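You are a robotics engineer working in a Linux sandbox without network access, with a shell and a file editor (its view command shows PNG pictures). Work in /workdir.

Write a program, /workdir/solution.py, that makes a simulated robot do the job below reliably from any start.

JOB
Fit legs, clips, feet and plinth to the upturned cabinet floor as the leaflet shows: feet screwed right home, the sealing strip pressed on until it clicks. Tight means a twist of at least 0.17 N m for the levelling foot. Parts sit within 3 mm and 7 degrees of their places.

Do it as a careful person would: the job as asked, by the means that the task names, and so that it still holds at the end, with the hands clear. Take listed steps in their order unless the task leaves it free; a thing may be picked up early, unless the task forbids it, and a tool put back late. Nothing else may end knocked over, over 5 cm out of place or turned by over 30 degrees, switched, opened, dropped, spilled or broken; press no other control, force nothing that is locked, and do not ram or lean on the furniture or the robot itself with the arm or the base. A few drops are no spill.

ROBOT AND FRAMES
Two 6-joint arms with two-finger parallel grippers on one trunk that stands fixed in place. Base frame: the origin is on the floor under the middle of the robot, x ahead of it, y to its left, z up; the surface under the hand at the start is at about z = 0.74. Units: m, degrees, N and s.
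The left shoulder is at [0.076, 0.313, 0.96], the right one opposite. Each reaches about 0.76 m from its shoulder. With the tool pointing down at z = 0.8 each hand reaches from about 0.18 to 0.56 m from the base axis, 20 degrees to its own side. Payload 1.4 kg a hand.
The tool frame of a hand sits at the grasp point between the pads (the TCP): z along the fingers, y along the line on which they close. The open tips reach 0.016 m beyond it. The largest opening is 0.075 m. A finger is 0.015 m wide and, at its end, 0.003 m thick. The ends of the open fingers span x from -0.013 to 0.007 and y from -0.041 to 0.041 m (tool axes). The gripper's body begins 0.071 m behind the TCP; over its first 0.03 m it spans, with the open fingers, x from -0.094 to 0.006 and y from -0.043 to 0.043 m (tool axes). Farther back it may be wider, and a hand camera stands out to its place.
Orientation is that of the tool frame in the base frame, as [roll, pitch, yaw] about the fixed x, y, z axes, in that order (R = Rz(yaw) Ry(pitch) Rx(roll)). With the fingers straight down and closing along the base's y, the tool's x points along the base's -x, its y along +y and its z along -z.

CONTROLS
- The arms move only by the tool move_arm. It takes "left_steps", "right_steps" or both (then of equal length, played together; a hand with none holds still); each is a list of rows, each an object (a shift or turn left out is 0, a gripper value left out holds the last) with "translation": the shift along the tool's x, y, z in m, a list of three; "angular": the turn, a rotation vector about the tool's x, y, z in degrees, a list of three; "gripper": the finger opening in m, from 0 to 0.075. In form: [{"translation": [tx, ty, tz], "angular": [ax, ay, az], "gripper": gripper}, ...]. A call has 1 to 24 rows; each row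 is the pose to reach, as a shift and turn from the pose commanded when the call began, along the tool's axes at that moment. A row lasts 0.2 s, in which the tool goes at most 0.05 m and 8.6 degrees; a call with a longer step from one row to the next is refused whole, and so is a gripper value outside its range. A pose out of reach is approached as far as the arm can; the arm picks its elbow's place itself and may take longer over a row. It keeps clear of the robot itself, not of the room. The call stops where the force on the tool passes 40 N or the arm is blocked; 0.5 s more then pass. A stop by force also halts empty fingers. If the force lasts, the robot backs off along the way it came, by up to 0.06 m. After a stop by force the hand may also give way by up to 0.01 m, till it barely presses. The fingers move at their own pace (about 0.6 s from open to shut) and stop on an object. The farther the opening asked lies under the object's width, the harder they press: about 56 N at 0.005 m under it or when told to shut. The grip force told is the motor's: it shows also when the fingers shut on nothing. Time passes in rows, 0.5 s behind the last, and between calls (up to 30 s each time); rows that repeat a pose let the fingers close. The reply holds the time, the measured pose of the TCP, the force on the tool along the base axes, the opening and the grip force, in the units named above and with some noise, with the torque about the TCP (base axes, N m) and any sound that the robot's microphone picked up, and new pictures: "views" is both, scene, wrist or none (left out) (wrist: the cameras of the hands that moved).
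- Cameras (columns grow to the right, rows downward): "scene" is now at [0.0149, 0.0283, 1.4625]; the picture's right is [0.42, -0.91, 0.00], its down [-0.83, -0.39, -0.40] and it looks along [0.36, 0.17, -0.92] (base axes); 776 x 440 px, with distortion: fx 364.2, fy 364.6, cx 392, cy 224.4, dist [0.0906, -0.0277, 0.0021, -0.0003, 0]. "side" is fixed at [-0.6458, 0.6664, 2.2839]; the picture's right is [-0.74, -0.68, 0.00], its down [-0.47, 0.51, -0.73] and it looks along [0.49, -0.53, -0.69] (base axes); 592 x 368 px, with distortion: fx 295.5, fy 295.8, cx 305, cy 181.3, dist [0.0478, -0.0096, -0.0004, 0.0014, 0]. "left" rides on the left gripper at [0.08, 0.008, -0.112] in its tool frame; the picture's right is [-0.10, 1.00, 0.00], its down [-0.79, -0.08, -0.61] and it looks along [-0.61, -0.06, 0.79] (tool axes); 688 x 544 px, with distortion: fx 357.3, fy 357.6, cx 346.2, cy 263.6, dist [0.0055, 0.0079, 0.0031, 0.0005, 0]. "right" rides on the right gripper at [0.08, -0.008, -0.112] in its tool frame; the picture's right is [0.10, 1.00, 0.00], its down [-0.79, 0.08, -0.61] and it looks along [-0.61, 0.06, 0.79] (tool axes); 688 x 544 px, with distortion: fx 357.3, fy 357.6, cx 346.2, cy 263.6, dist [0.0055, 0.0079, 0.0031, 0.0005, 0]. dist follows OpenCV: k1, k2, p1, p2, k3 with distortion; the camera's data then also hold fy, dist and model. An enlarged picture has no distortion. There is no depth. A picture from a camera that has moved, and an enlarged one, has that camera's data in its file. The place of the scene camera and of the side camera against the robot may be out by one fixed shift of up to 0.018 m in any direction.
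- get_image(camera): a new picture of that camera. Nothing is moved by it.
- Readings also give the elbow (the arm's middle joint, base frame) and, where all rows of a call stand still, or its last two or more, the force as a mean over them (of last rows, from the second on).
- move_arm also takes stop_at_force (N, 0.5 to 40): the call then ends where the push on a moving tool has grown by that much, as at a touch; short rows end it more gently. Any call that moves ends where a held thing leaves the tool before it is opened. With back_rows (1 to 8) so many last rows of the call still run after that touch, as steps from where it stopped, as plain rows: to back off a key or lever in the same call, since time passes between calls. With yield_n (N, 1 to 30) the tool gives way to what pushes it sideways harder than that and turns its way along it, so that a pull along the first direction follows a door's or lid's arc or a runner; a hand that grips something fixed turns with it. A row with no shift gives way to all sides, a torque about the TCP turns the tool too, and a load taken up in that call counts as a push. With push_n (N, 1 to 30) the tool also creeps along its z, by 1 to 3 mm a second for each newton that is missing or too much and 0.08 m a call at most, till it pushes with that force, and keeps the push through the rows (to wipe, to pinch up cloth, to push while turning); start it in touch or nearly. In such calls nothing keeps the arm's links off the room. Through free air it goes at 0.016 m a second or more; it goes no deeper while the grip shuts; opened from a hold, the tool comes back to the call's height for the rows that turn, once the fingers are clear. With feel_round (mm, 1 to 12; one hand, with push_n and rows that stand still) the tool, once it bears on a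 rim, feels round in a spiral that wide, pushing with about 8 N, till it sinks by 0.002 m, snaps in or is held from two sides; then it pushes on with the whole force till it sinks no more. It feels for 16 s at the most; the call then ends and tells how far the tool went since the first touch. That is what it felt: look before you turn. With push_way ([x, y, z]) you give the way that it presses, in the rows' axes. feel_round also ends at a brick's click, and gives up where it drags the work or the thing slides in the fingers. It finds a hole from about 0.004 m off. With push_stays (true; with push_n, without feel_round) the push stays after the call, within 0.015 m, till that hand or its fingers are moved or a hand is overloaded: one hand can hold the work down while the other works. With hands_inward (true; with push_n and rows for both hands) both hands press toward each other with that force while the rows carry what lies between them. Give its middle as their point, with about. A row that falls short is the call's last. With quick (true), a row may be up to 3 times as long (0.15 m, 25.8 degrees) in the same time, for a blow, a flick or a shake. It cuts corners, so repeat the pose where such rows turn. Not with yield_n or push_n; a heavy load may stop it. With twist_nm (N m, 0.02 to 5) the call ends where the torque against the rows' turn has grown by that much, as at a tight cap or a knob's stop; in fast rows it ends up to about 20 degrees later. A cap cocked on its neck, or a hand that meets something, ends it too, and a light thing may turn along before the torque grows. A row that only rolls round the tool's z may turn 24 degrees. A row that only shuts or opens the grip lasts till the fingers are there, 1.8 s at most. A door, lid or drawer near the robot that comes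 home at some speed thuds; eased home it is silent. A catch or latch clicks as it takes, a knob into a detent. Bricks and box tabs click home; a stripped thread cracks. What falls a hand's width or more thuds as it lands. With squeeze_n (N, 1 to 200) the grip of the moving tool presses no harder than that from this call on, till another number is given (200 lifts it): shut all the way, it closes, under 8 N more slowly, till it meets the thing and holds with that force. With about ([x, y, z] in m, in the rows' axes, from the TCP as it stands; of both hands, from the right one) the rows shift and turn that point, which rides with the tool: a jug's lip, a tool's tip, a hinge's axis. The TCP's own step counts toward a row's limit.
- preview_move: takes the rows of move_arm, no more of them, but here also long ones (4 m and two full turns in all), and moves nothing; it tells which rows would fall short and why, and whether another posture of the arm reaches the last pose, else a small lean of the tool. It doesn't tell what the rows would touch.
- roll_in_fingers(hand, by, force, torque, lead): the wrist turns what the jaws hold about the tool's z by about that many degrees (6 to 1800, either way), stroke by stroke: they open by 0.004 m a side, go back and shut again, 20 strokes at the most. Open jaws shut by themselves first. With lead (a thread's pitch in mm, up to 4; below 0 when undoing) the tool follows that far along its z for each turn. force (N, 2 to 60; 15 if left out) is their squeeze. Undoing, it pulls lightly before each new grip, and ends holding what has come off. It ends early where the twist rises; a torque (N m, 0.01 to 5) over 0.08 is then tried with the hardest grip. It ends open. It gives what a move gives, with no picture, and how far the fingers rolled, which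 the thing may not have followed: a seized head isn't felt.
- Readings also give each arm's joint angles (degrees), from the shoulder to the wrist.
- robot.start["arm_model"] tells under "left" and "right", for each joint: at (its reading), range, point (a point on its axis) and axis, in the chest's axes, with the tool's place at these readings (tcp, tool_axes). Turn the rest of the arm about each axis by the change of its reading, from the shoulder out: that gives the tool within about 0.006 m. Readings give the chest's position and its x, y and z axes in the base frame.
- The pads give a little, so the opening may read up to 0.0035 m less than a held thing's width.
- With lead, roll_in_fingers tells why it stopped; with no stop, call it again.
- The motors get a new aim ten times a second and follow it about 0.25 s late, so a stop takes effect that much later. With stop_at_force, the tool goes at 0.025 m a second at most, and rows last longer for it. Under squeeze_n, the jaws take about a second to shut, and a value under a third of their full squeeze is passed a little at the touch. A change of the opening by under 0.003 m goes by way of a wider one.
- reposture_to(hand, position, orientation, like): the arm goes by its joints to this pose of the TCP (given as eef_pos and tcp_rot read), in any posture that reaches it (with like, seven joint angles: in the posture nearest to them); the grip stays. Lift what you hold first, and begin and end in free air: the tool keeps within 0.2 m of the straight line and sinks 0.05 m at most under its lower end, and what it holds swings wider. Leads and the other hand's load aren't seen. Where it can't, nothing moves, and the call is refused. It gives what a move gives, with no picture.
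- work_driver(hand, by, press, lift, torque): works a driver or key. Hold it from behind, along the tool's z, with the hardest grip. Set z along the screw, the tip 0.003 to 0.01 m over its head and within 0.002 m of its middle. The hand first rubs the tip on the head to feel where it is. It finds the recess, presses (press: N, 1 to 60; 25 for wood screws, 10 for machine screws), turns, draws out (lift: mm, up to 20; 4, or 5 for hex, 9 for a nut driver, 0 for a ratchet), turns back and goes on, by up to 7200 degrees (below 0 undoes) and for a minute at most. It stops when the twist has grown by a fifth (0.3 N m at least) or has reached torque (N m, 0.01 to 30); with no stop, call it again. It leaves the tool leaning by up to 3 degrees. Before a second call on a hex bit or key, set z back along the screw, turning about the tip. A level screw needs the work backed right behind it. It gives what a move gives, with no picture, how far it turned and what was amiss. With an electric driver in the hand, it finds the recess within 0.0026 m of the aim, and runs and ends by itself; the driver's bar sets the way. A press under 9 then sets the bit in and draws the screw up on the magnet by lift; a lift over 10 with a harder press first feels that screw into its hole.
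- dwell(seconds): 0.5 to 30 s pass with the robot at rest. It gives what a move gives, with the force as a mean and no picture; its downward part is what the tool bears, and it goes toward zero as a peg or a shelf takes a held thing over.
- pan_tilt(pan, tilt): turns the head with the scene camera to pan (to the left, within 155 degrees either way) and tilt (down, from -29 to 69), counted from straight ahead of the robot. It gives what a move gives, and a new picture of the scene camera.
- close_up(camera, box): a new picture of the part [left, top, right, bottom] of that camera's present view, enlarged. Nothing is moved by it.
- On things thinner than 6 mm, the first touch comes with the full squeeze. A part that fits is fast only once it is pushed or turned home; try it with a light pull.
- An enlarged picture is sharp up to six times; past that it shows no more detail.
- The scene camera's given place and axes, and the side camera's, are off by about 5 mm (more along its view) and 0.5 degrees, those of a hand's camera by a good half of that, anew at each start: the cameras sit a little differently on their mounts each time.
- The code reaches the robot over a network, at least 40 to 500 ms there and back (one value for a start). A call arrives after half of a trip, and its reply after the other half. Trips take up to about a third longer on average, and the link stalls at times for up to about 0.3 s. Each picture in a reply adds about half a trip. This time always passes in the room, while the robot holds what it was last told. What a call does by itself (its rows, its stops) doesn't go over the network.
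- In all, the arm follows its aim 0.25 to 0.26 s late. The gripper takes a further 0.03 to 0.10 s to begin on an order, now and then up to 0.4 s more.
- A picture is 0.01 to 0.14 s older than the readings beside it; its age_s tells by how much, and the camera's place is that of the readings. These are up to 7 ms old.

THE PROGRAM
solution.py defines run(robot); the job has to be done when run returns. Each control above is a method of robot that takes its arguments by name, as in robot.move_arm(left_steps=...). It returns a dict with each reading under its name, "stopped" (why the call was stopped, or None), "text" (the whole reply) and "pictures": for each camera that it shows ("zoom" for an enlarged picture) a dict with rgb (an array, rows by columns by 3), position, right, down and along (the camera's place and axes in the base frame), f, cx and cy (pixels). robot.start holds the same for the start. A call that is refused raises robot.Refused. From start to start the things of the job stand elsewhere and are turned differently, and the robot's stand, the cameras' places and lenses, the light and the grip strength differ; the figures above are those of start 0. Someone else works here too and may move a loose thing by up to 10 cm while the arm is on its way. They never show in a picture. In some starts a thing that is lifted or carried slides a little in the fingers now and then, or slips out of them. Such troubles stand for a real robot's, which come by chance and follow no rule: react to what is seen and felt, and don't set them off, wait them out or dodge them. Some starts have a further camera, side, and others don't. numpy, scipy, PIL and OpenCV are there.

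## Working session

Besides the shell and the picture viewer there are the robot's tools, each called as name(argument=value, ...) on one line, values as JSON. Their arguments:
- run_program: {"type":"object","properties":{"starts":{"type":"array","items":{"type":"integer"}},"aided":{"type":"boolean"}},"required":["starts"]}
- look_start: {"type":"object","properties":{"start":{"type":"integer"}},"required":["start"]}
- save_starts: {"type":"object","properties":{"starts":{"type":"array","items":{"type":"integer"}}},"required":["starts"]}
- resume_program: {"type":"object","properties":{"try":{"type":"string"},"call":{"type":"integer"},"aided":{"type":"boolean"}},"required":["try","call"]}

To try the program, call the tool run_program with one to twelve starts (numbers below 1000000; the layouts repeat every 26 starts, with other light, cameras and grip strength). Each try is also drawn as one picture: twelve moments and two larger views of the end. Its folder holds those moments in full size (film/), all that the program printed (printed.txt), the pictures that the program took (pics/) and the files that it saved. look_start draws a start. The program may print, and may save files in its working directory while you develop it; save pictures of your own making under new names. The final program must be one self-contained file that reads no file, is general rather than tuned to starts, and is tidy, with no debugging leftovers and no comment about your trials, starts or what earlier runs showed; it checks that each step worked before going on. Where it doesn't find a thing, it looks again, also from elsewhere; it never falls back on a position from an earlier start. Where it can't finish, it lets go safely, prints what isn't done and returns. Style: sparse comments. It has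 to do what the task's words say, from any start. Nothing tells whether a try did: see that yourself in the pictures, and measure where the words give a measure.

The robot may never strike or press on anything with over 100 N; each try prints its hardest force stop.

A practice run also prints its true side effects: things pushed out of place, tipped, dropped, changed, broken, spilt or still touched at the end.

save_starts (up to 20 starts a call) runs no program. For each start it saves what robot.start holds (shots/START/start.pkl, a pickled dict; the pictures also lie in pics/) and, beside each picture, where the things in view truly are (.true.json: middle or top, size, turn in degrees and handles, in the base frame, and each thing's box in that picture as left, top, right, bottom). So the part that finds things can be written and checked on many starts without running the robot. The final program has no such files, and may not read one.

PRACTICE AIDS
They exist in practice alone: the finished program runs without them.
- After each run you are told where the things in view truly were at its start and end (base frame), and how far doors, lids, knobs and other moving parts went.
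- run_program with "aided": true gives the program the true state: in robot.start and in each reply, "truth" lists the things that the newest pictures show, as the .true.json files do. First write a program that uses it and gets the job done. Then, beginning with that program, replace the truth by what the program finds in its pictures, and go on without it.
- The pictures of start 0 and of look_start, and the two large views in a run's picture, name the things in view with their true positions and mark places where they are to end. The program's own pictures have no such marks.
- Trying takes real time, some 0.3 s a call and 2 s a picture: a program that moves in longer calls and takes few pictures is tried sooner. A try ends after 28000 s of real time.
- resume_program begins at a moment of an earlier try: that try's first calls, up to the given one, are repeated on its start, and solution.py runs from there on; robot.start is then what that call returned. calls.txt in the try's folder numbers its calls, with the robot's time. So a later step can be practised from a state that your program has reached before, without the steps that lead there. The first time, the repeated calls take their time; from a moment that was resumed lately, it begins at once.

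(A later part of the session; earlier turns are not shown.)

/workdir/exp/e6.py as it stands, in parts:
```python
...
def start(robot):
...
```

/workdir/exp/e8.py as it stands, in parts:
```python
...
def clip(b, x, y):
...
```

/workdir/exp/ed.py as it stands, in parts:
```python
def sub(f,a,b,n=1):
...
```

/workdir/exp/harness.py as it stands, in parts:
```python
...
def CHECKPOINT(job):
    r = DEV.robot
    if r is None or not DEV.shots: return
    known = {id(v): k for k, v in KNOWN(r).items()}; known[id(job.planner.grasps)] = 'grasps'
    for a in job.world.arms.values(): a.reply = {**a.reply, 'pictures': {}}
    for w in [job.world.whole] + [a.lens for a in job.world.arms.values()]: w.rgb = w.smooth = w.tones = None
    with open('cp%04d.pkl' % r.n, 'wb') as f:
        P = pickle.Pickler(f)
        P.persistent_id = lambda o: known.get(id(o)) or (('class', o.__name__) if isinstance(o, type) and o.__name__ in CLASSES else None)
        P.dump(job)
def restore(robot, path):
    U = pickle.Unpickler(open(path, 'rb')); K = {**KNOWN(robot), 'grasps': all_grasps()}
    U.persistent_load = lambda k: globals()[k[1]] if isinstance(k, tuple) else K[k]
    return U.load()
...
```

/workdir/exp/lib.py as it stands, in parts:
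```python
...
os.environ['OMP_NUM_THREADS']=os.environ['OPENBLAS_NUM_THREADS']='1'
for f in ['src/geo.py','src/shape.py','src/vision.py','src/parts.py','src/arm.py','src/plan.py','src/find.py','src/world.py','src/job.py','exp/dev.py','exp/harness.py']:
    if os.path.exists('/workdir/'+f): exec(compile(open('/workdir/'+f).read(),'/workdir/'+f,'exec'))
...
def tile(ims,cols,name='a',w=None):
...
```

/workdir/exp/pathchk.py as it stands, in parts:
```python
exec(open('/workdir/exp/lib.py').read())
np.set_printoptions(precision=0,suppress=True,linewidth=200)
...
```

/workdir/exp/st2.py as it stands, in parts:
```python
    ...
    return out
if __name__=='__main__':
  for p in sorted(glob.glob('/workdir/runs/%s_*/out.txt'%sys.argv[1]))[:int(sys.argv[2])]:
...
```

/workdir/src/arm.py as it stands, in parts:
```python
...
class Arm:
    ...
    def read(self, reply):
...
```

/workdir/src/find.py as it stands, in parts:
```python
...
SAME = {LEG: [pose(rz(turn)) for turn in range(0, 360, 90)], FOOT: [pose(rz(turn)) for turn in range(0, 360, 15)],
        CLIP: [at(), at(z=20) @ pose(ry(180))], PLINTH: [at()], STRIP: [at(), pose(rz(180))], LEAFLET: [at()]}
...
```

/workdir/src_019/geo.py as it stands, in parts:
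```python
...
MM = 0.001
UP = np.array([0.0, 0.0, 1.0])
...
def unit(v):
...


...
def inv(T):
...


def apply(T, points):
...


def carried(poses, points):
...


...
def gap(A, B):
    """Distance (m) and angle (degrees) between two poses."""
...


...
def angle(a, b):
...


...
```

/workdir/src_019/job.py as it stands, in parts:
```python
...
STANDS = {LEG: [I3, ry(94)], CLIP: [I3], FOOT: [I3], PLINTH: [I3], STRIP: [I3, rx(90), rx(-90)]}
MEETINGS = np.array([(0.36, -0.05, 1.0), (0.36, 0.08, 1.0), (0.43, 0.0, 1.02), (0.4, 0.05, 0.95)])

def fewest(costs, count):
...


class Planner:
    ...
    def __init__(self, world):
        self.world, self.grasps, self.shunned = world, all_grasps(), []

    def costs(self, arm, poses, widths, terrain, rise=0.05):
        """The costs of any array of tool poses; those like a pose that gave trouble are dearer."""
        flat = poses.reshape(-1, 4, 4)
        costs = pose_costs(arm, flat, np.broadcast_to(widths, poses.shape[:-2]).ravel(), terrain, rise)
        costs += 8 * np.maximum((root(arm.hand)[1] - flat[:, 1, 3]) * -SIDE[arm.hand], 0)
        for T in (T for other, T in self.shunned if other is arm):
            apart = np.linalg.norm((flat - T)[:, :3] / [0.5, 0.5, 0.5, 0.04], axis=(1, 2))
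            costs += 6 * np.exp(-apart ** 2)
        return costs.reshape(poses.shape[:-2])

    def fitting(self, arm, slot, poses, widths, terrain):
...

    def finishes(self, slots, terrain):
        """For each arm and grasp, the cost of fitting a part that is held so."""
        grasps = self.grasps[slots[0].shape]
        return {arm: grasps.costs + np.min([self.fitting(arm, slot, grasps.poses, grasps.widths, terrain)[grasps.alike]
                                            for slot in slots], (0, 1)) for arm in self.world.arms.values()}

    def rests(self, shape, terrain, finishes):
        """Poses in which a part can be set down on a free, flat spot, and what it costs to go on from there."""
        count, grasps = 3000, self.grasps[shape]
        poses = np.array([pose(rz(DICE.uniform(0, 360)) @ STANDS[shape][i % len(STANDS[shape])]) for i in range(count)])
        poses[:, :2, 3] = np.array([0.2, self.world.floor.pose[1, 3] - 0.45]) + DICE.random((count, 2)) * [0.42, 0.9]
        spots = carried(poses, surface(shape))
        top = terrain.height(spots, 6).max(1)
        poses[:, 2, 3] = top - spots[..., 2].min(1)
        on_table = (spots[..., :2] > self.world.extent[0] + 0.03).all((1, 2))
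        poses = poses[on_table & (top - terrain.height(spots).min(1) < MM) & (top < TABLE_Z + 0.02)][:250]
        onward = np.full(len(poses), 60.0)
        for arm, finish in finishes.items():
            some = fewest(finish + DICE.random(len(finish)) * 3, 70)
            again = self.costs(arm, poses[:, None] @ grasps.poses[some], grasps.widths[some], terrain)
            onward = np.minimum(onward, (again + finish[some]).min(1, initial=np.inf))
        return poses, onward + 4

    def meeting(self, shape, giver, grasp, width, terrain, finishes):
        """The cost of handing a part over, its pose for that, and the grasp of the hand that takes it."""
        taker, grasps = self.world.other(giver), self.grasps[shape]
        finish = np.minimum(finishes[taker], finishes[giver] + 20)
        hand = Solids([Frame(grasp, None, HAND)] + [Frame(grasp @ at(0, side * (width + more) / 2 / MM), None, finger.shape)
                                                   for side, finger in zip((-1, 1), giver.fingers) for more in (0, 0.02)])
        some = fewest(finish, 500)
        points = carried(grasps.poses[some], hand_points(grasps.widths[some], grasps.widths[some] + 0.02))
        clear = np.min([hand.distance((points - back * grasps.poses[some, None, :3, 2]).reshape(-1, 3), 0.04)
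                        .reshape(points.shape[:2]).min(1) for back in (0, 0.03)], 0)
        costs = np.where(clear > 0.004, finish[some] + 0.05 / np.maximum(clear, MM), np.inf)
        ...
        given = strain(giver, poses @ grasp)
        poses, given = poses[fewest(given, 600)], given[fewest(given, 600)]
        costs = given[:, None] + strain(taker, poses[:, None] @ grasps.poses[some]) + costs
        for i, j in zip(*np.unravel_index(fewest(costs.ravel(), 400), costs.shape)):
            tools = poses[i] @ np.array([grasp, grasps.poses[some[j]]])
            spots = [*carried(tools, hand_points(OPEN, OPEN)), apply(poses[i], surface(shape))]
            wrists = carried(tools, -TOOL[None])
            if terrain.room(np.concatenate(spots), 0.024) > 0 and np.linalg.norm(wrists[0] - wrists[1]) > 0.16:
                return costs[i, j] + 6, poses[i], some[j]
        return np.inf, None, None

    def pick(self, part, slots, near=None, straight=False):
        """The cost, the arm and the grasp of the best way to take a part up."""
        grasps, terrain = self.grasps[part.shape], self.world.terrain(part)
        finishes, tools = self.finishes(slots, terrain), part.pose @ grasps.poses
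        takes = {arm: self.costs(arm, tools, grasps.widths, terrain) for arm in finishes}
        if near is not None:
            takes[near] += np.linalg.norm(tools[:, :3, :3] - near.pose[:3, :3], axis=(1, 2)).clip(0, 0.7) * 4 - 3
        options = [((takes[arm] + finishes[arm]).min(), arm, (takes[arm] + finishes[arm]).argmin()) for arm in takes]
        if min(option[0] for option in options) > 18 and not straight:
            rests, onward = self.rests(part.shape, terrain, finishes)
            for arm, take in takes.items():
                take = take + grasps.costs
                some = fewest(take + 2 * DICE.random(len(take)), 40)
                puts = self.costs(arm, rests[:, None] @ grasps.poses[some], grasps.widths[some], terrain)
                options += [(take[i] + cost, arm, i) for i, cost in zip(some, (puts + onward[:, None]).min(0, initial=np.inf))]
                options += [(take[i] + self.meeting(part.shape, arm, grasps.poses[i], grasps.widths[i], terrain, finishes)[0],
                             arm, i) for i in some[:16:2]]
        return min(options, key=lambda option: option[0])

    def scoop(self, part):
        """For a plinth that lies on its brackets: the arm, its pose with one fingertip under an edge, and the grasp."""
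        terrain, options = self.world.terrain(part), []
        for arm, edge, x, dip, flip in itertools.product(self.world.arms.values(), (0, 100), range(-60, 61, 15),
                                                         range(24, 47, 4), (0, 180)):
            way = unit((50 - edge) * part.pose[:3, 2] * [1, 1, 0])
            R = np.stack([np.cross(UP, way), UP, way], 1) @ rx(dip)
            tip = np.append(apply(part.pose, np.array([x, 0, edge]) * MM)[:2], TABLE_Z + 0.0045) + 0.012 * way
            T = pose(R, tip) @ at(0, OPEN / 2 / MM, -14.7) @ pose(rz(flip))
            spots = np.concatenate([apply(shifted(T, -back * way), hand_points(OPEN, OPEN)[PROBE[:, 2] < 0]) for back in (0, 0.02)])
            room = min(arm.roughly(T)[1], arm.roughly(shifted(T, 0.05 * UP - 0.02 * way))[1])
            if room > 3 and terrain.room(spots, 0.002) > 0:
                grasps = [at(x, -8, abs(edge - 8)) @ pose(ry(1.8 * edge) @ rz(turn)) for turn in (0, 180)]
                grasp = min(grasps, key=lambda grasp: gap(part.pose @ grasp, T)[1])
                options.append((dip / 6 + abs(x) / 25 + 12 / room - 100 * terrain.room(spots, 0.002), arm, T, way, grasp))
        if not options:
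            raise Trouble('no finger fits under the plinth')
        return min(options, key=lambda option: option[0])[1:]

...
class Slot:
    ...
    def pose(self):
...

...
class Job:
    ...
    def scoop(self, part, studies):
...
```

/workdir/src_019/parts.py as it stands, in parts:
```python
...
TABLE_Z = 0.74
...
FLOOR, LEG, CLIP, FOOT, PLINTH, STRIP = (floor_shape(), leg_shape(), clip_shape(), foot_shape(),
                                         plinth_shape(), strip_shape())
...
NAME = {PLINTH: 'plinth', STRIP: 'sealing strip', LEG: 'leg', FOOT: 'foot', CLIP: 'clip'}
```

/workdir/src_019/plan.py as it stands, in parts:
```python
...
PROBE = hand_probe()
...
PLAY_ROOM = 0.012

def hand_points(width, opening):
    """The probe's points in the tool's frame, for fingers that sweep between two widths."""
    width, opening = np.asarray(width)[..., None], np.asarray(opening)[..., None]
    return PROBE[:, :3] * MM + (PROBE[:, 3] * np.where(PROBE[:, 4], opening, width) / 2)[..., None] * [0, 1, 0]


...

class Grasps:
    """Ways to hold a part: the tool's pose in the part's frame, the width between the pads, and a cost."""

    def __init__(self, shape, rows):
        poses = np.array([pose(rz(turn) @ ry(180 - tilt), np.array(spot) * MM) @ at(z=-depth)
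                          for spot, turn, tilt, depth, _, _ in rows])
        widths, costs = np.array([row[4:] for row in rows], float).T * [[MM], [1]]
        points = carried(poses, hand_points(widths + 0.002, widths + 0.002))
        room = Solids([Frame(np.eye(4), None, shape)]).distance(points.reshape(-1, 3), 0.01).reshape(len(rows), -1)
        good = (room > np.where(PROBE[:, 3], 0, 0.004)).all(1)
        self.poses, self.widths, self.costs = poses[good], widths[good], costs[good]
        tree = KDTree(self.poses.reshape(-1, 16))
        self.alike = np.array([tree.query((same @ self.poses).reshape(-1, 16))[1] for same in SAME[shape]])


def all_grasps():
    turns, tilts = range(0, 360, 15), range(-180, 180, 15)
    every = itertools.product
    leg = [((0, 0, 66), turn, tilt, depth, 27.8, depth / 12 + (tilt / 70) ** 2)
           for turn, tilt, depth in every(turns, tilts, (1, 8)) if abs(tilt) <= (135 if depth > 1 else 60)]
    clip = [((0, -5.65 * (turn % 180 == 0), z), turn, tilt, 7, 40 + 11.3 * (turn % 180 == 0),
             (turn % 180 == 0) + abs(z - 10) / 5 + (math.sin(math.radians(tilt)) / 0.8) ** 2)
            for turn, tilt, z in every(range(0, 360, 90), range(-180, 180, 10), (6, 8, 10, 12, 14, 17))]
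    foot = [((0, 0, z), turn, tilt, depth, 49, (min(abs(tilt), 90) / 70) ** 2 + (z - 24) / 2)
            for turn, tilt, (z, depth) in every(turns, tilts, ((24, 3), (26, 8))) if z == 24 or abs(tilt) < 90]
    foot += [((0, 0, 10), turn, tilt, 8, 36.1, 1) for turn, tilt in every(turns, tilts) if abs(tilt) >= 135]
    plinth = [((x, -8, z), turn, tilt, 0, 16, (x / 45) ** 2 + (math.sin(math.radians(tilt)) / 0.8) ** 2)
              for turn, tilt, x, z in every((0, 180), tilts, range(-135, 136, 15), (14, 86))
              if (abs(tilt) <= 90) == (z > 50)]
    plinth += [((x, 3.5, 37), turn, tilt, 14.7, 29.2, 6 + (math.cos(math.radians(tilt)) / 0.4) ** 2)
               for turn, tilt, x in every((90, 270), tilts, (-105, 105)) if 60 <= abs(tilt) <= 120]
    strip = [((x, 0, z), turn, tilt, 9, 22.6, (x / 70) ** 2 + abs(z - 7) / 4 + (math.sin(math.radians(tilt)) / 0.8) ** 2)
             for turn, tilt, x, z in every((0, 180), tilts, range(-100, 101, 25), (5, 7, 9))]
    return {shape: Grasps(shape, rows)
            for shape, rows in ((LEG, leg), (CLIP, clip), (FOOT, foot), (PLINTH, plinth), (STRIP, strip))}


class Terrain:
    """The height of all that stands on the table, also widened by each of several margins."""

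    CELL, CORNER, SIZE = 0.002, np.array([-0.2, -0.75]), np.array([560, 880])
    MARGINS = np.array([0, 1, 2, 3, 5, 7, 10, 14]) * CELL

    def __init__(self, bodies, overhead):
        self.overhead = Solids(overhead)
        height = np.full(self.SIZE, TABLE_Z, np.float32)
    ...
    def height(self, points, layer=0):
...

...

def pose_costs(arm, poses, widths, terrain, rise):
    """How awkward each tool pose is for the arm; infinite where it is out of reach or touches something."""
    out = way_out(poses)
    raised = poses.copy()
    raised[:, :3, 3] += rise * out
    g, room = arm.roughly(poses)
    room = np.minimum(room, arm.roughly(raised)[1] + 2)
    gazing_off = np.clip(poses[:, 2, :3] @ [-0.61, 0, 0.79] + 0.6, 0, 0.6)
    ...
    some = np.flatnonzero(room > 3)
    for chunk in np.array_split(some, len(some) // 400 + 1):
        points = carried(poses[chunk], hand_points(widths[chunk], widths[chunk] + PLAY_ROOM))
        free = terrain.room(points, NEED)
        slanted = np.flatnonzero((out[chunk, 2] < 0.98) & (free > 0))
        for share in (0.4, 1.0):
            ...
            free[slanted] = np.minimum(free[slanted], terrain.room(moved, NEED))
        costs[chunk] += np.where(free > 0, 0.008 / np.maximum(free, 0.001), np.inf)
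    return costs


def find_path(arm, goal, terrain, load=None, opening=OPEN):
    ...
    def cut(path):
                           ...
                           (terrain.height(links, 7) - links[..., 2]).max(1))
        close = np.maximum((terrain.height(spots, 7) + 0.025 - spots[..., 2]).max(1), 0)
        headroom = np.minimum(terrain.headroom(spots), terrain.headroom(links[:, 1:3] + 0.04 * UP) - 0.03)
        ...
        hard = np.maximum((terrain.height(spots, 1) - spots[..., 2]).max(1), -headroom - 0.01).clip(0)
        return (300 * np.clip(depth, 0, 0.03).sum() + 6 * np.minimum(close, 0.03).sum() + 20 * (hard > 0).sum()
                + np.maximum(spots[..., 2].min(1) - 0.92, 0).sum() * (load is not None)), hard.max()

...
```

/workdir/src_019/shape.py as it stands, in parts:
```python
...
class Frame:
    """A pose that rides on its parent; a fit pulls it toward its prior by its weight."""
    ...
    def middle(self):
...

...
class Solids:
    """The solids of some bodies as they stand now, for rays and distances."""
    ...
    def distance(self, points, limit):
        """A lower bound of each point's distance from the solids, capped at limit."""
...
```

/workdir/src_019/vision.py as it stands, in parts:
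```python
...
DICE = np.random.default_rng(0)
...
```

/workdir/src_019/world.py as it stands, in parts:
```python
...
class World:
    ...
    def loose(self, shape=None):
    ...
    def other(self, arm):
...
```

```bash
cd /workdir && cp -r src src_020 && python3 - <<'EOF'
exec(open('/workdir/exp/ed.py').read())
s=open('src/plan.py').read()
a=s.index('class Grasps:'); b=s.index('class Terrain:')
new='''class Grasps:
    """Ways to hold a part: the tool's pose in the part's frame, the width between the pads, and a cost.
    The hand, so far open, may start askew of that pose; the part then turns to it as the fingers shut."""

    def __init__(self, poses, widths, costs, starts, openings):
        self.poses, self.widths, self.costs, self.starts, self.openings = poses, widths, costs, starts, openings

    def __getitem__(self, index):
        return Grasps(*(values[index] for values in vars(self).values()))

    def play(self, shape):
        """The room between the open fingers and the part; 0 where the hand, open or shut, would be in its way."""
        solids = Solids([Frame(np.eye(4), None, shape)])
        shut, wide = (solids.distance(carried(poses, hand_points(widths, widths)).reshape(-1, 3), 0.01).reshape(-1, len(PROBE))
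                      for poses, widths in ((self.poses, self.widths + 0.002), (self.starts, self.openings)))
        return wide.min(1).clip(0) * (shut > np.where(PROBE[:, 3], 0, 0.004)).all(1)


def grasp_table(rows):
    """Grasps from rows of: a spot between the pads, the hand's turn and tilt, the TCP's depth short of it, width, cost."""
    rows = np.array(rows, float)
    turn, tilt, depth, width, cost = rows.T[3:]
    poses = np.tile(np.eye(4), (len(rows), 1, 1))
    poses[:, :3, :3] = Rotation.from_euler('yz', np.column_stack([180 - tilt, turn]), degrees=True).as_matrix()
    poses[:, :3, 3] = (rows[:, :3] - depth[:, None] * poses[:, :3, 2]) * MM
    return Grasps(poses, width * MM, cost, poses.copy(), width * MM + PLAY_ROOM)


@functools.lru_cache(None)
def usual_grasps(shape):
    every, turns, tilts = itertools.product, range(0, 360, 15), range(-180, 180, 15)

    def slant(tilt):
        return (math.sin(math.radians(tilt)) / 0.8) ** 2

    if shape is LEG:
        rows = [(0, 0, 66, turn, tilt, depth, 27.8, depth / 12 + (tilt / 70) ** 2)
                for turn, tilt, depth in every(turns, tilts, (1, 8)) if abs(tilt) <= (135 if depth > 1 else 60)]
    elif shape is CLIP:
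        rows = [(0, -5.65 * ends, z, turn, tilt, 7, 40 + 11.3 * ends, ends + abs(z - 10) / 5 + slant(tilt))
                for (turn, ends), tilt, z in every(((0, 1), (90, 0), (180, 1), (270, 0)), range(-180, 180, 10), (6, 8, 10, 12, 14, 17))]
    elif shape is FOOT:
        rows = [(0, 0, z, turn, tilt, depth, 49, (min(abs(tilt), 90) / 70) ** 2 + (z - 24) / 2)
                for turn, tilt, (z, depth) in every(turns, tilts, ((24, 3), (26, 8))) if z == 24 or abs(tilt) < 90]
        rows += [(0, 0, 10, turn, tilt, 8, 36.1, 1) for turn, tilt in every(turns, tilts) if abs(tilt) >= 135]
    elif shape is PLINTH:
        rows = [(x, -8, z, turn, tilt, 0, 16, (x / 30) ** 2 + slant(tilt))
                for turn, tilt, x, z in every((0, 180), tilts, range(-135, 136, 15), (14, 86)) if (abs(tilt) <= 90) == (z > 50)]
    else:
        rows = [(x, 0, z, turn, tilt, 9, 22.6, (x / 70) ** 2 + abs(z - 7) / 4 + slant(tilt))
                for turn, tilt, x, z in every((0, 180), tilts, range(-100, 101, 25), (5, 7, 9))]
    grasps = grasp_table(rows)
    return grasps[grasps.play(shape) > 0]


@functools.lru_cache(None)
def alike(shape):
    """Which usual grasp each one becomes when the part is turned to where it looks the same."""
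    poses = usual_grasps(shape).poses
    tree = KDTree(poses.reshape(-1, 16))
    return np.array([tree.query((same @ poses).reshape(-1, 16))[1] for same in SAME[shape]])


# Where else a part can be pinched: a box of spots, the turns of the hand, the width, and how far askew it may start.
ROUND, SQUARE = range(0, 360, 2), range(0, 360, 90)
PINCHES = {
    LEG: [((0, 0, 50), (0, 0, 78), ROUND, 27.8, 5), ((0, 0, 85), (0, 0, 91), ROUND, 21.7, 4),
          ((0, 0, 24), (0, 0, 40), SQUARE, 30, 10), ((0, 0, 6), (0, 0, 13), SQUARE, 22.1, 10)],
    CLIP: [((0, -12, 7), (0, 12, 13), (90, 270), 40, 9), ((-3, -5.65, 7), (3, -5.65, 13), (0, 180), 51.3, 7)],
    FOOT: [((0, 0, 23), (0, 0, 25), ROUND, 49, 5), ((0, 0, 6), (0, 0, 13), ROUND, 36.1, 5)],
    PLINTH: [((-140, -8, z - 6), (140, -8, z + 6), (0, 180), 16, 2) for z in (16, 84)]
    + [((x, 5, 22), (x, 7, 52), (90, 270), 29.2, 3) for x in (-105, 105)],
    STRIP: [((-120, 0, 6), (120, 0, 8), (0, 180), 22.6, 3)]}


def odd_grasps(part, terrain, count=200000):
    """Many more grasps, for a part that is hard to get at: those from above whose fingertips are free."""
    dice, rows, skews = np.random.default_rng(0), [], []
    count //= len(PINCHES[part.shape])
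    for low, high, turns, width, skew in PINCHES[part.shape]:
        spots, depth = dice.uniform(low, high, (count, 3)), dice.uniform(0, 16, count)
        lever = np.linalg.norm(spots * MM - part.shape.middle, axis=1) / part.shape.radius
        skews.append(dice.normal(0, skew, (count, 3)) * [1, 0, 1])
        cost = 3 + (depth / 10) ** 4 + 6 * lever ** 2 + (skews[-1] ** 2).sum(1) / skew ** 2 / 3
        rows.append(np.column_stack([spots, dice.choice(turns, count), dice.uniform(-180, 180, count), depth,
                                     np.full(count, width), cost]))
    grasps = grasp_table(np.concatenate(rows))
    grasps.starts[:, :3, :3] = grasps.poses[:, :3, :3] @ Rotation.from_rotvec(np.concatenate(skews), True).as_matrix()
    grasps.starts[:, :3, 3] += 0.008 * (grasps.poses - grasps.starts)[:, :3, 2]
    grasps.openings = grasps.widths + dice.uniform(0.005, 0.02, len(grasps.widths))
    grasps = grasps[grasps.starts[:, :3, 2] @ part.pose[2, :3] < 0]
    tips = carried(part.pose @ grasps.starts, hand_points(grasps.widths, grasps.openings, PROBE[PROBE[:, 2] > 14]))
    return grasps[(terrain.height(tips) < tips[..., 2]).all(1)]


'''
open('src/plan.py','w').write(s[:a]+new+s[b:])
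sub('plan','''def hand_points(width, opening):''','''def hand_points(width, opening, probe=PROBE):''')
sub('plan','''    return PROBE[:, :3] * MM + (PROBE[:, 3] * np.where(PROBE[:, 4], opening, width) / 2)[..., None] * [0, 1, 0]''','''    return probe[:, :3] * MM + (probe[:, 3] * np.where(probe[:, 4], opening, width) / 2)[..., None] * [0, 1, 0]''')
sub('plan','def pose_costs(arm, poses, widths, terrain, rise):','def pose_costs(arm, poses, widths, openings, terrain, rise):')
sub('plan','hand_points(widths[chunk], widths[chunk] + PLAY_ROOM))','hand_points(widths[chunk], openings[chunk]))')
sub('plan','(out[chunk, 2] < 0.98) & (free > 0))','(out[chunk, 2] < 0.98) & (free >= 0))')
sub('plan','np.where(free > 0, 0.008 / np.maximum(free, 0.001), np.inf)','np.where(free >= 0, 0.008 / np.maximum(free, 0.0007), np.inf)')
sub('plan','''close = np.maximum((terrain.height(spots, 7) + 0.025 - spots[..., 2]).max(1), 0)''','''close = np.maximum((terrain.height(spots, 7) + 0.035 - spots[..., 2]).max(1), 0)''')
sub('plan','''6 * np.minimum(close, 0.03).sum()''','''30 * np.minimum(close, 0.035).sum()''')

s=open('src/job.py').read()
a=s.index('    def pick(self'); b=s.index('    def scoop(self, part):')
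new='''    def taking(self, arm, part, grasps, terrain, near):
        """What it costs to get the fingers round a part; for the arm that is near, turning the hand counts too."""
        tools = part.pose @ grasps.starts
        costs = self.costs(arm, tools, grasps.widths, terrain, openings=grasps.openings)
        if arm is near:
            costs += np.linalg.norm(tools[:, :3, :3] - arm.pose[:3, :3], axis=(1, 2)).clip(0, 0.7) * 6 - 4
        return costs

    def ways(self, part, slots, near):
        """Ever more laborious ways to deal with a part, each with its cost, its arm and its grasp."""
        shape, terrain = part.shape, self.world.terrain(part)
        finishes, usual, takes = self.finishes(shape, slots, terrain), usual_grasps(shape), []

        def cheapest(costs, arm, grasps):
            return [(costs[i], arm, grasps[i]) for i in fewest(costs, 1)]

        for arm in finishes:
            takes.append((arm, usual, self.taking(arm, part, usual, terrain, near)))
        yield [way for arm, _, take in takes for way in cheapest(take + finishes[arm], arm, usual)]
        odd, ways = odd_grasps(part, terrain), []
        for arm in finishes:
            take = self.taking(arm, part, odd, terrain, near)
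            some = fewest(take + odd.costs, 2000)
            with np.errstate(divide='ignore'):
                take = take[some] + (0.003 / odd[some].play(shape)) ** 2 * 3
            best = fewest(take + odd.costs[some], 200)
            grasps, take = odd[some[best]], take[best]
            takes.append((arm, grasps, take))
            for slot in slots:
                finish = self.fitting(arm, slot, np.array(SAME[shape][:12])[:, None] @ grasps.poses, grasps.widths, terrain)
                ways += cheapest(take + grasps.costs + finish.min(0), arm, grasps)
        rests, onward = self.rests(shape, terrain, finishes)
        for arm, grasps, take in takes:
            some = fewest(take + grasps.costs + 2 * DICE.random(len(take)), 40)
            grasps, take = grasps[some], take[some] + grasps.costs[some]
            puts = self.costs(arm, rests[:, None] @ grasps.poses, grasps.widths, terrain) + onward[:, None]
            ways += cheapest(take + puts.min(0, initial=np.inf), arm, grasps)
            ways += [(take[i] + self.meeting(shape, arm, grasps.poses[i], grasps.widths[i], terrain, finishes)[0], arm, grasps[i])
                     for i in range(0, min(len(some), 12), 2)]
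        yield ways

    def pick(self, part, slots, near=None, enough=EASY):
        """The cost, the arm and the grasp of the best way to take a part up."""
        best = (np.inf, None, None)
        for ways in self.ways(part, slots, near):
            best = min([best, *ways], key=lambda way: way[0])
            if best[0] <= enough:
                break
        return best

'''
open('src/job.py','w').write(s[:a]+new+s[b:])
sub('job','''MEETINGS = np''','''EASY = 18
MEETINGS = np''')
sub('job','self.world, self.grasps, self.shunned = world, all_grasps(), []','self.world, self.shunned = world, []')
sub('job','''    def costs(self, arm, poses, widths, terrain, rise=0.05):''','''    def costs(self, arm, poses, widths, terrain, rise=0.05, openings=None):''')
sub('job','''        costs = pose_costs(arm, flat, np.broadcast_to(widths, poses.shape[:-2]).ravel(), terrain, rise)
''','''        widths = np.broadcast_to(widths, poses.shape[:-2]).ravel()
        costs = pose_costs(arm, flat, widths, widths + PLAY_ROOM if openings is None else openings, terrain, rise)
''')
sub('job','''    def finishes(self, slots, terrain):
        """For each arm and grasp, the cost of fitting a part that is held so."""
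        grasps = self.grasps[slots[0].shape]
        return {arm: grasps.costs + np.min([self.fitting(arm, slot, grasps.poses, grasps.widths, terrain)[grasps.alike]
                                            for slot in slots], (0, 1)) for arm in self.world.arms.values()}
''','''    def finishes(self, shape, slots, terrain):
        """For each arm and usual grasp, the cost of fitting a part that is held so."""
        grasps, finishes = usual_grasps(shape), {}
        for arm in self.world.arms.values():
            costs = [self.fitting(arm, slot, grasps.poses, grasps.widths, terrain)[alike(shape)] for slot in slots]
            finishes[arm] = grasps.costs + (np.min(costs, (0, 1)) if slots else np.inf)
        return finishes
''')
sub('job','count, grasps = 3000, self.grasps[shape]','count, grasps = 3000, usual_grasps(shape)')
sub('job','taker, grasps = self.world.other(giver), self.grasps[shape]','taker, grasps = self.world.other(giver), usual_grasps(shape)')
sub('job','return costs[i, j] + 6, poses[i], some[j]','return costs[i, j] + 6, poses[i], grasps[some[j]]')
sub('exp/harness.py',"; known[id(job.planner.grasps)] = 'grasps'","")
sub('exp/harness.py',"'grasps': all_grasps()","'grasps': None")
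EOF
cat > exp/feas.py <<'EOF'
exec(open('/workdir/exp/lib.py').read())
np.set_printoptions(precision=2,suppress=True,linewidth=200)
def first_cp(s):
    for r in ('020','019','018'):
        c=sorted(glob.glob(f'/workdir/runs/{r}_start{s}/cp*.pkl'))
        if c: return c[0]
ORDER=[LEG,CLIP,FOOT,PLINTH,STRIP]
if __name__=='__main__':
  for s in (eval(sys.argv[1]) if len(sys.argv)>1 else range(26)):
    p=first_cp(s)
    if not p: continue
    job=restore(None,p); w=job.world; P=job.planner
    for k,shape in enumerate(ORDER):
        for part in w.loose(shape):
            ter=w.terrain(part,*[q for q in w.parts if ORDER.index(q.shape)<k]); G=usual_grasps(shape)
            c=min(P.taking(a,part,G,ter,None).min() for a in w.arms.values())
            if c>12:
                t=time.time(); odd=odd_grasps(part,ter); o=[]
                for a in w.arms.values():
                    take=P.taking(a,part,odd,ter,None); some=fewest(take+odd.costs,2000)
                    if not len(some): continue
                    pl=odd[some].play(shape); tot=take[some]+odd.costs[some]+3*(0.003/np.maximum(pl,1e-9))**2; i=tot.argmin(); g=odd[some[i]]
                    o.append('%s n%d tot %.0f take %.0f g %.0f play %.1f w %.0f z %s skew %.0f tilt %.0f'%(a.hand[0],(tot<99).sum(),min(tot[i],999),take[some][i],g.costs,pl[i]*1e3,g.widths*1e3,(g.poses[:3,3]*1e3).round(),gap(g.poses,g.starts)[1],angle((part.pose@g.starts)[:3,2],-UP)))
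                print(s,NAME[shape][:6],part.middle[:2].round(2),'t%.0f c%.0f |'%(angle(part.pose[:3,2],UP),c),' | '.join(o),'%.1fs'%(time.time()-t),flush=True)
EOF
python3 exp/feas.py 'range(0,13)' > out/f1.txt 2>&1 & python3 exp/feas.py 'range(13,26)' > out/f2.txt 2>&1; wait; cat out/f1.txt out/f2.txt
```

```text
0 leg [0.41 0.45] t96 cinf | l n57 tot 14 take 4 g 7 play 3.3 w 28 z [-8.  8. 75.] skew 3 tilt 18 0.6s
0 clip [0.21 0.09] t26 cinf | l n328 tot 9 take 3 g 5 play 5.0 w 40 z [-0.  5. 20.] skew 11 tilt 21 | r n153 tot 12 take 5 g 5 play 3.5 w 40 z [-0. -2. 19.] skew 17 tilt 18 2.2s
1 leg [0.73 0.41] t93 cinf | l n1 tot 25 take 4 g 14 play 2.0 w 22 z [-13.   0.  -2.] skew 17 tilt 36 0.6s
1 leg [ 0.42 -0.01] t97 cinf |  0.4s
1 leg [0.58 0.47] t94 cinf | l n233 tot 7 take 1 g 5 play 5.4 w 30 z [-9.  0. 24.] skew 1 tilt 16 0.6s
2 leg [0.44 0.45] t102 cinf | l n292 tot 12 take 3 g 6 play 3.4 w 28 z [-3. 12. 66.] skew 2 tilt 28 1.1s
2 plinth [0.43 0.79] t90 cinf | l n58 tot 19 take 3 g 11 play 2.2 w 29 z [105.  21.  29.] skew 2 tilt 26 1.1s
3 leg [0.57 0.03] t96 cinf | l n48 tot 18 take 4 g 9 play 2.7 w 28 z [-14.   4.  67.] skew 5 tilt 19 | r n52 tot 15 take 8 g 5 play 3.3 w 30 z [-3.  0. 23.] skew 10 tilt 23 0.8s
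3 leg [0.56 0.35] t87 cinf | l n430 tot 7 take 1 g 4 play 4.2 w 30 z [-6.  0. 28.] skew 8 tilt 9 1.4s
5 leg [0.47 0.37] t93 cinf | l n236 tot 11 take 5 g 5 play 6.1 w 28 z [-9. -4. 69.] skew 1 tilt 25 0.7s
5 plinth [0.41 0.75] t90 cinf | l n0 tot 999 take 2 g 10 play 0.0 w 29 z [-105.   -7.   18.] skew 0 tilt 25 0.6s
6 plinth [0.47 0.75] t90 cinf | l n119 tot 16 take 1 g 11 play 3.0 w 29 z [105.  21.  25.] skew 1 tilt 22 0.9s
8 leg [0.58 0.43] t95 cinf | l n206 tot 8 take 2 g 4 play 4.4 w 30 z [-7.  0. 24.] skew 7 tilt 23 0.8s
10 leg [ 0.49 -0.  ] t101 cinf | l n13 tot 22 take 7 g 8 play 2.1 w 22 z [0. 9. 5.] skew 2 tilt 34 | r n1 tot 25 take 14 g 9 play 5.2 w 28 z [10. 11. 66.] skew 3 tilt 8 0.6s
11 foot [0.55 0.66] t1 cinf | l n18 tot 9 take 5 g 4 play 9.3 w 49 z [-4.  1. 27.] skew 1 tilt 43 0.7s
13 leg [0.5  0.45] t104 cinf | l n16 tot 20 take 3 g 12 play 2.4 w 22 z [-12.   8.  92.] skew 2 tilt 23 0.7s
15 leg [ 0.66 -0.14] t94 cinf | r n115 tot 17 take 4 g 11 play 3.5 w 22 z [-11.   0.  -2.] skew 5 tilt 34 0.7s
15 plinth [0.4  0.61] t90 cinf | l n0 tot 999 take 1 g 7 play 0.0 w 29 z [-105.   -5.   24.] skew 3 tilt 8 0.9s
15 sealin [ 0.41 -0.4 ] t177 cinf | r n996 tot 7 take 1 g 6 play 9.4 w 23 z [-16.   0.  -6.] skew 1 tilt 2 0.5s
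18 leg [ 0.51 -0.06] t92 cinf | l n175 tot 11 take 6 g 3 play 3.8 w 30 z [-1.  0. 37.] skew 1 tilt 33 | r n338 tot 8 take 4 g 3 play 5.1 w 30 z [-5.  0. 41.] skew 1 tilt 20 1.0s
18 leg [ 0.45 -0.13] t95 cinf | l n257 tot 11 take 6 g 4 play 4.3 w 30 z [-8.  0. 30.] skew 6 tilt 18 | r n321 tot 8 take 3 g 4 play 4.2 w 30 z [-6.  0. 28.] skew 8 tilt 8 1.5s
24 sealin [ 0.29 -0.11] t0 cinf | l n1021 tot 11 take 4 g 6 play 6.8 w 23 z [16.  0. 20.] skew 2 tilt 2 | r n944 tot 8 take 2 g 6 play 6.8 w 23 z [16.  0. 20.] skew 2 tilt 2 0.9s
25 leg [0.41 0.43] t100 cinf | l n286 tot 12 take 1 g 7 play 2.6 w 22 z [-1.  0.  6.] skew 4 tilt 20 1.0s
25 leg [0.67 0.42] t94 cinf | l n35 tot 11 take 4 g 6 play 5.7 w 30 z [-11.   0.  27.] skew 4 tilt 32 0.4s
25 plinth [0.5  0.78] t90 cinf | l n0 tot 999 take 2 g 6 play 0.0 w 29 z [-105.   -3.   23.] skew 0 tilt 22 1.0s
```

```bash
cd /workdir && cat tools/ter.py; ls shots | head -30; cat > exp/one.py <<'EOF'
exec(open('/workdir/exp/feas.py').read().split("if __name__")[0])
for s,xy in ((1,(0.42,-0.01)),(10,(0.49,0)),(13,(0.5,0.45)),(1,(0.73,0.41)),(15,(0.66,-0.14))):
    job=restore(None,first_cp(s)); w=job.world
    part=min(w.loose(LEG),key=lambda p:np.linalg.norm(p.middle[:2]-xy)); ter=w.terrain(part)
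    print(s,'axis',part.pose[:3,2],'roll z of x,y',part.pose[2,:2], 'in floor', apply(inv(w.floor.pose),part.middle)*1e3)
    side=unit(np.cross(UP,part.pose[:3,2]))
    for z in (10,30,55,66,76,88):
        p=apply(part.pose,[0,0,z*MM]); print('  z',z,'axis h %.0f'%((p[2]-TABLE_Z)*1e3),'terrain',[int(round((ter.height(p+k*MM*side)-TABLE_Z)*1e3)) for k in range(-28,29,4)])
EOF
python3 exp/one.py
```

```text
exec(open('/workdir/exp/lib.py').read())
def termap(job,part,half=0.14,px=400):
    w=job.world; c=part.middle; u=np.linspace(half,-half,px); pts=np.stack(np.meshgrid(c[0]+u,c[1]+u,indexing='ij'),-1)
    h=w.terrain(part).height(pts)-TABLE_Z; hp=Terrain([part],[w.slab]).height(pts)-TABLE_Z
    im=cv2.applyColorMap(np.clip(np.sqrt(np.maximum(h,0)/0.15)*255,0,255).astype(np.uint8),cv2.COLORMAP_VIRIDIS)[...,::-1].copy()
    im[hp>0.001]=np.stack([255+0*hp,np.clip(hp*4000,0,255),np.clip(hp*4000,0,255)],-1)[hp>0.001]
    return im
if __name__=='__main__':
    ims=[]
    for a in sys.argv[1:]:
        run,xy=a.split(':'); path=sorted(glob.glob(f'/workdir/runs/{run}/cp*.pkl'))[-1] if '.pkl' not in run else '/workdir/runs/'+run
        job=restore(None,path); p=min(job.world.parts,key=lambda q:np.linalg.norm(q.middle[:2]-eval(xy)))
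        im=termap(job,p); cv2.putText(im,a[4:],(4,16),0,.5,(255,255,255),1); ims.append(im)
    tile(ims,4)
0
1
10
11
12
13
14
15
16
17
18
19
2
20
21
22
23
24
25
3
4
5
6
7
8
9
1 axis [-0.99 -0.02 -0.12] roll z of x,y [-0.88  0.47] in floor [166.57 -79.91  13.48]
  z 10 axis h 18 terrain [18, 18, 18, 0, 0, 0, 0, 0, 0, 0, 0, 0, 12, 12, 12]
  z 30 axis h 16 terrain [18, 18, 18, 0, 0, 0, 0, 0, 0, 0, 0, 0, 12, 12, 12]
  z 55 axis h 13 terrain [18, 18, 18, 0, 0, 0, 0, 0, 0, 0, 0, 0, 12, 12, 12]
  z 66 axis h 11 terrain [18, 18, 18, 0, 0, 0, 0, 0, 0, 0, 0, 0, 12, 12, 12]
  z 76 axis h 10 terrain [18, 18, 18, 0, 0, 0, 0, 0, 0, 0, 0, 0, 12, 12, 12]
  z 88 axis h 9 terrain [18, 18, 18, 0, 0, 0, 0, 0, 0, 0, 0, 12, 12, 12, 12]
10 axis [-0.98  0.05 -0.2 ] roll z of x,y [0.53 0.83] in floor [164.73  15.78  21.39]
  z 10 axis h 29 terrain [18, 18, 18, 18, 0, 0, 0, 0, 0, 0, 12, 12, 12, 12, 12]
  z 30 axis h 25 terrain [18, 18, 18, 18, 0, 0, 0, 0, 0, 0, 12, 12, 12, 12, 12]
  z 55 axis h 20 terrain [18, 18, 18, 18, 0, 0, 0, 0, 0, 0, 12, 12, 12, 12, 12]
  z 66 axis h 18 terrain [18, 18, 18, 18, 0, 0, 0, 0, 0, 0, 0, 12, 12, 12, 12]
  z 76 axis h 16 terrain [18, 18, 18, 18, 0, 0, 0, 0, 0, 0, 0, 12, 12, 12, 12]
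  z 88 axis h 13 terrain [18, 18, 18, 18, 0, 0, 0, 0, 0, 0, 0, 12, 12, 12, 12]
13 axis [-0.91  0.33 -0.25] roll z of x,y [-0.89  0.39] in floor [-279.47   38.53   30.02]
  z 10 axis h 39 terrain [12, 12, 12, 12, 12, 12, 12, 12, 12, 12, 12, 12, 12, 12, 12]
  z 30 axis h 34 terrain [12, 12, 12, 12, 12, 12, 12, 12, 12, 12, 12, 12, 12, 12, 12]
  z 55 axis h 28 terrain [45, 45, 45, 43, 12, 12, 12, 12, 12, 12, 12, 12, 12, 12, 12]
  z 66 axis h 25 terrain [45, 45, 45, 43, 12, 12, 12, 12, 12, 12, 12, 12, 12, 12, 12]
  z 76 axis h 23 terrain [45, 45, 43, 12, 12, 12, 12, 12, 12, 12, 12, 12, 12, 12, 12]
  z 88 axis h 20 terrain [12, 12, 12, 12, 12, 12, 12, 12, 12, 12, 12, 12, 12, 12, 12]
1 axis [ 0.99 -0.14 -0.05] roll z of x,y [-1.   -0.01] in floor [-253.87  231.91   18.1 ]
  z 10 axis h 20 terrain [0, 0, 0, 0, 0, 0, 0, 0, 0, 0, 0, 0, 0, 0, 0]
  z 30 axis h 19 terrain [0, 0, 0, 0, 0, 0, 0, 0, 0, 0, 0, 0, 0, 0, 0]
  z 55 axis h 18 terrain [0, 0, 0, 0, 0, 0, 0, 0, 0, 0, 0, 0, 0, 0, 0]
  z 66 axis h 17 terrain [0, 0, 0, 0, 0, 0, 0, 0, 0, 0, 0, 0, 0, 0, 0]
  z 76 axis h 17 terrain [0, 0, 0, 0, 0, 0, 0, 0, 0, 0, 0, 0, 0, 0, 0]
  z 88 axis h 16 terrain [0, 0, 0, 0, 0, 0, 0, 0, 0, 0, 0, 0, 0, 0, 0]
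15 axis [ 1.   -0.03 -0.08] roll z of x,y [-1.    0.01] in floor [-205.31  244.78   16.14]
  z 10 axis h 19 terrain [0, 0, 0, 0, 0, 0, 0, 0, 0, 0, 0, 0, 0, 0, 0]
  z 30 axis h 17 terrain [0, 0, 0, 0, 0, 0, 0, 0, 0, 0, 0, 0, 0, 0, 31]
  z 55 axis h 16 terrain [0, 0, 0, 0, 0, 0, 0, 0, 0, 0, 0, 0, 0, 0, 71]
  z 66 axis h 15 terrain [0, 0, 0, 0, 0, 0, 0, 0, 0, 0, 0, 0, 0, 0, 87]
  z 76 axis h 14 terrain [0, 0, 0, 0, 0, 0, 0, 0, 0, 0, 0, 0, 0, 0, 103]
  z 88 axis h 13 terrain [0, 0, 0, 0, 0, 0, 0, 0, 0, 0, 0, 0, 0, 0, 121]
```

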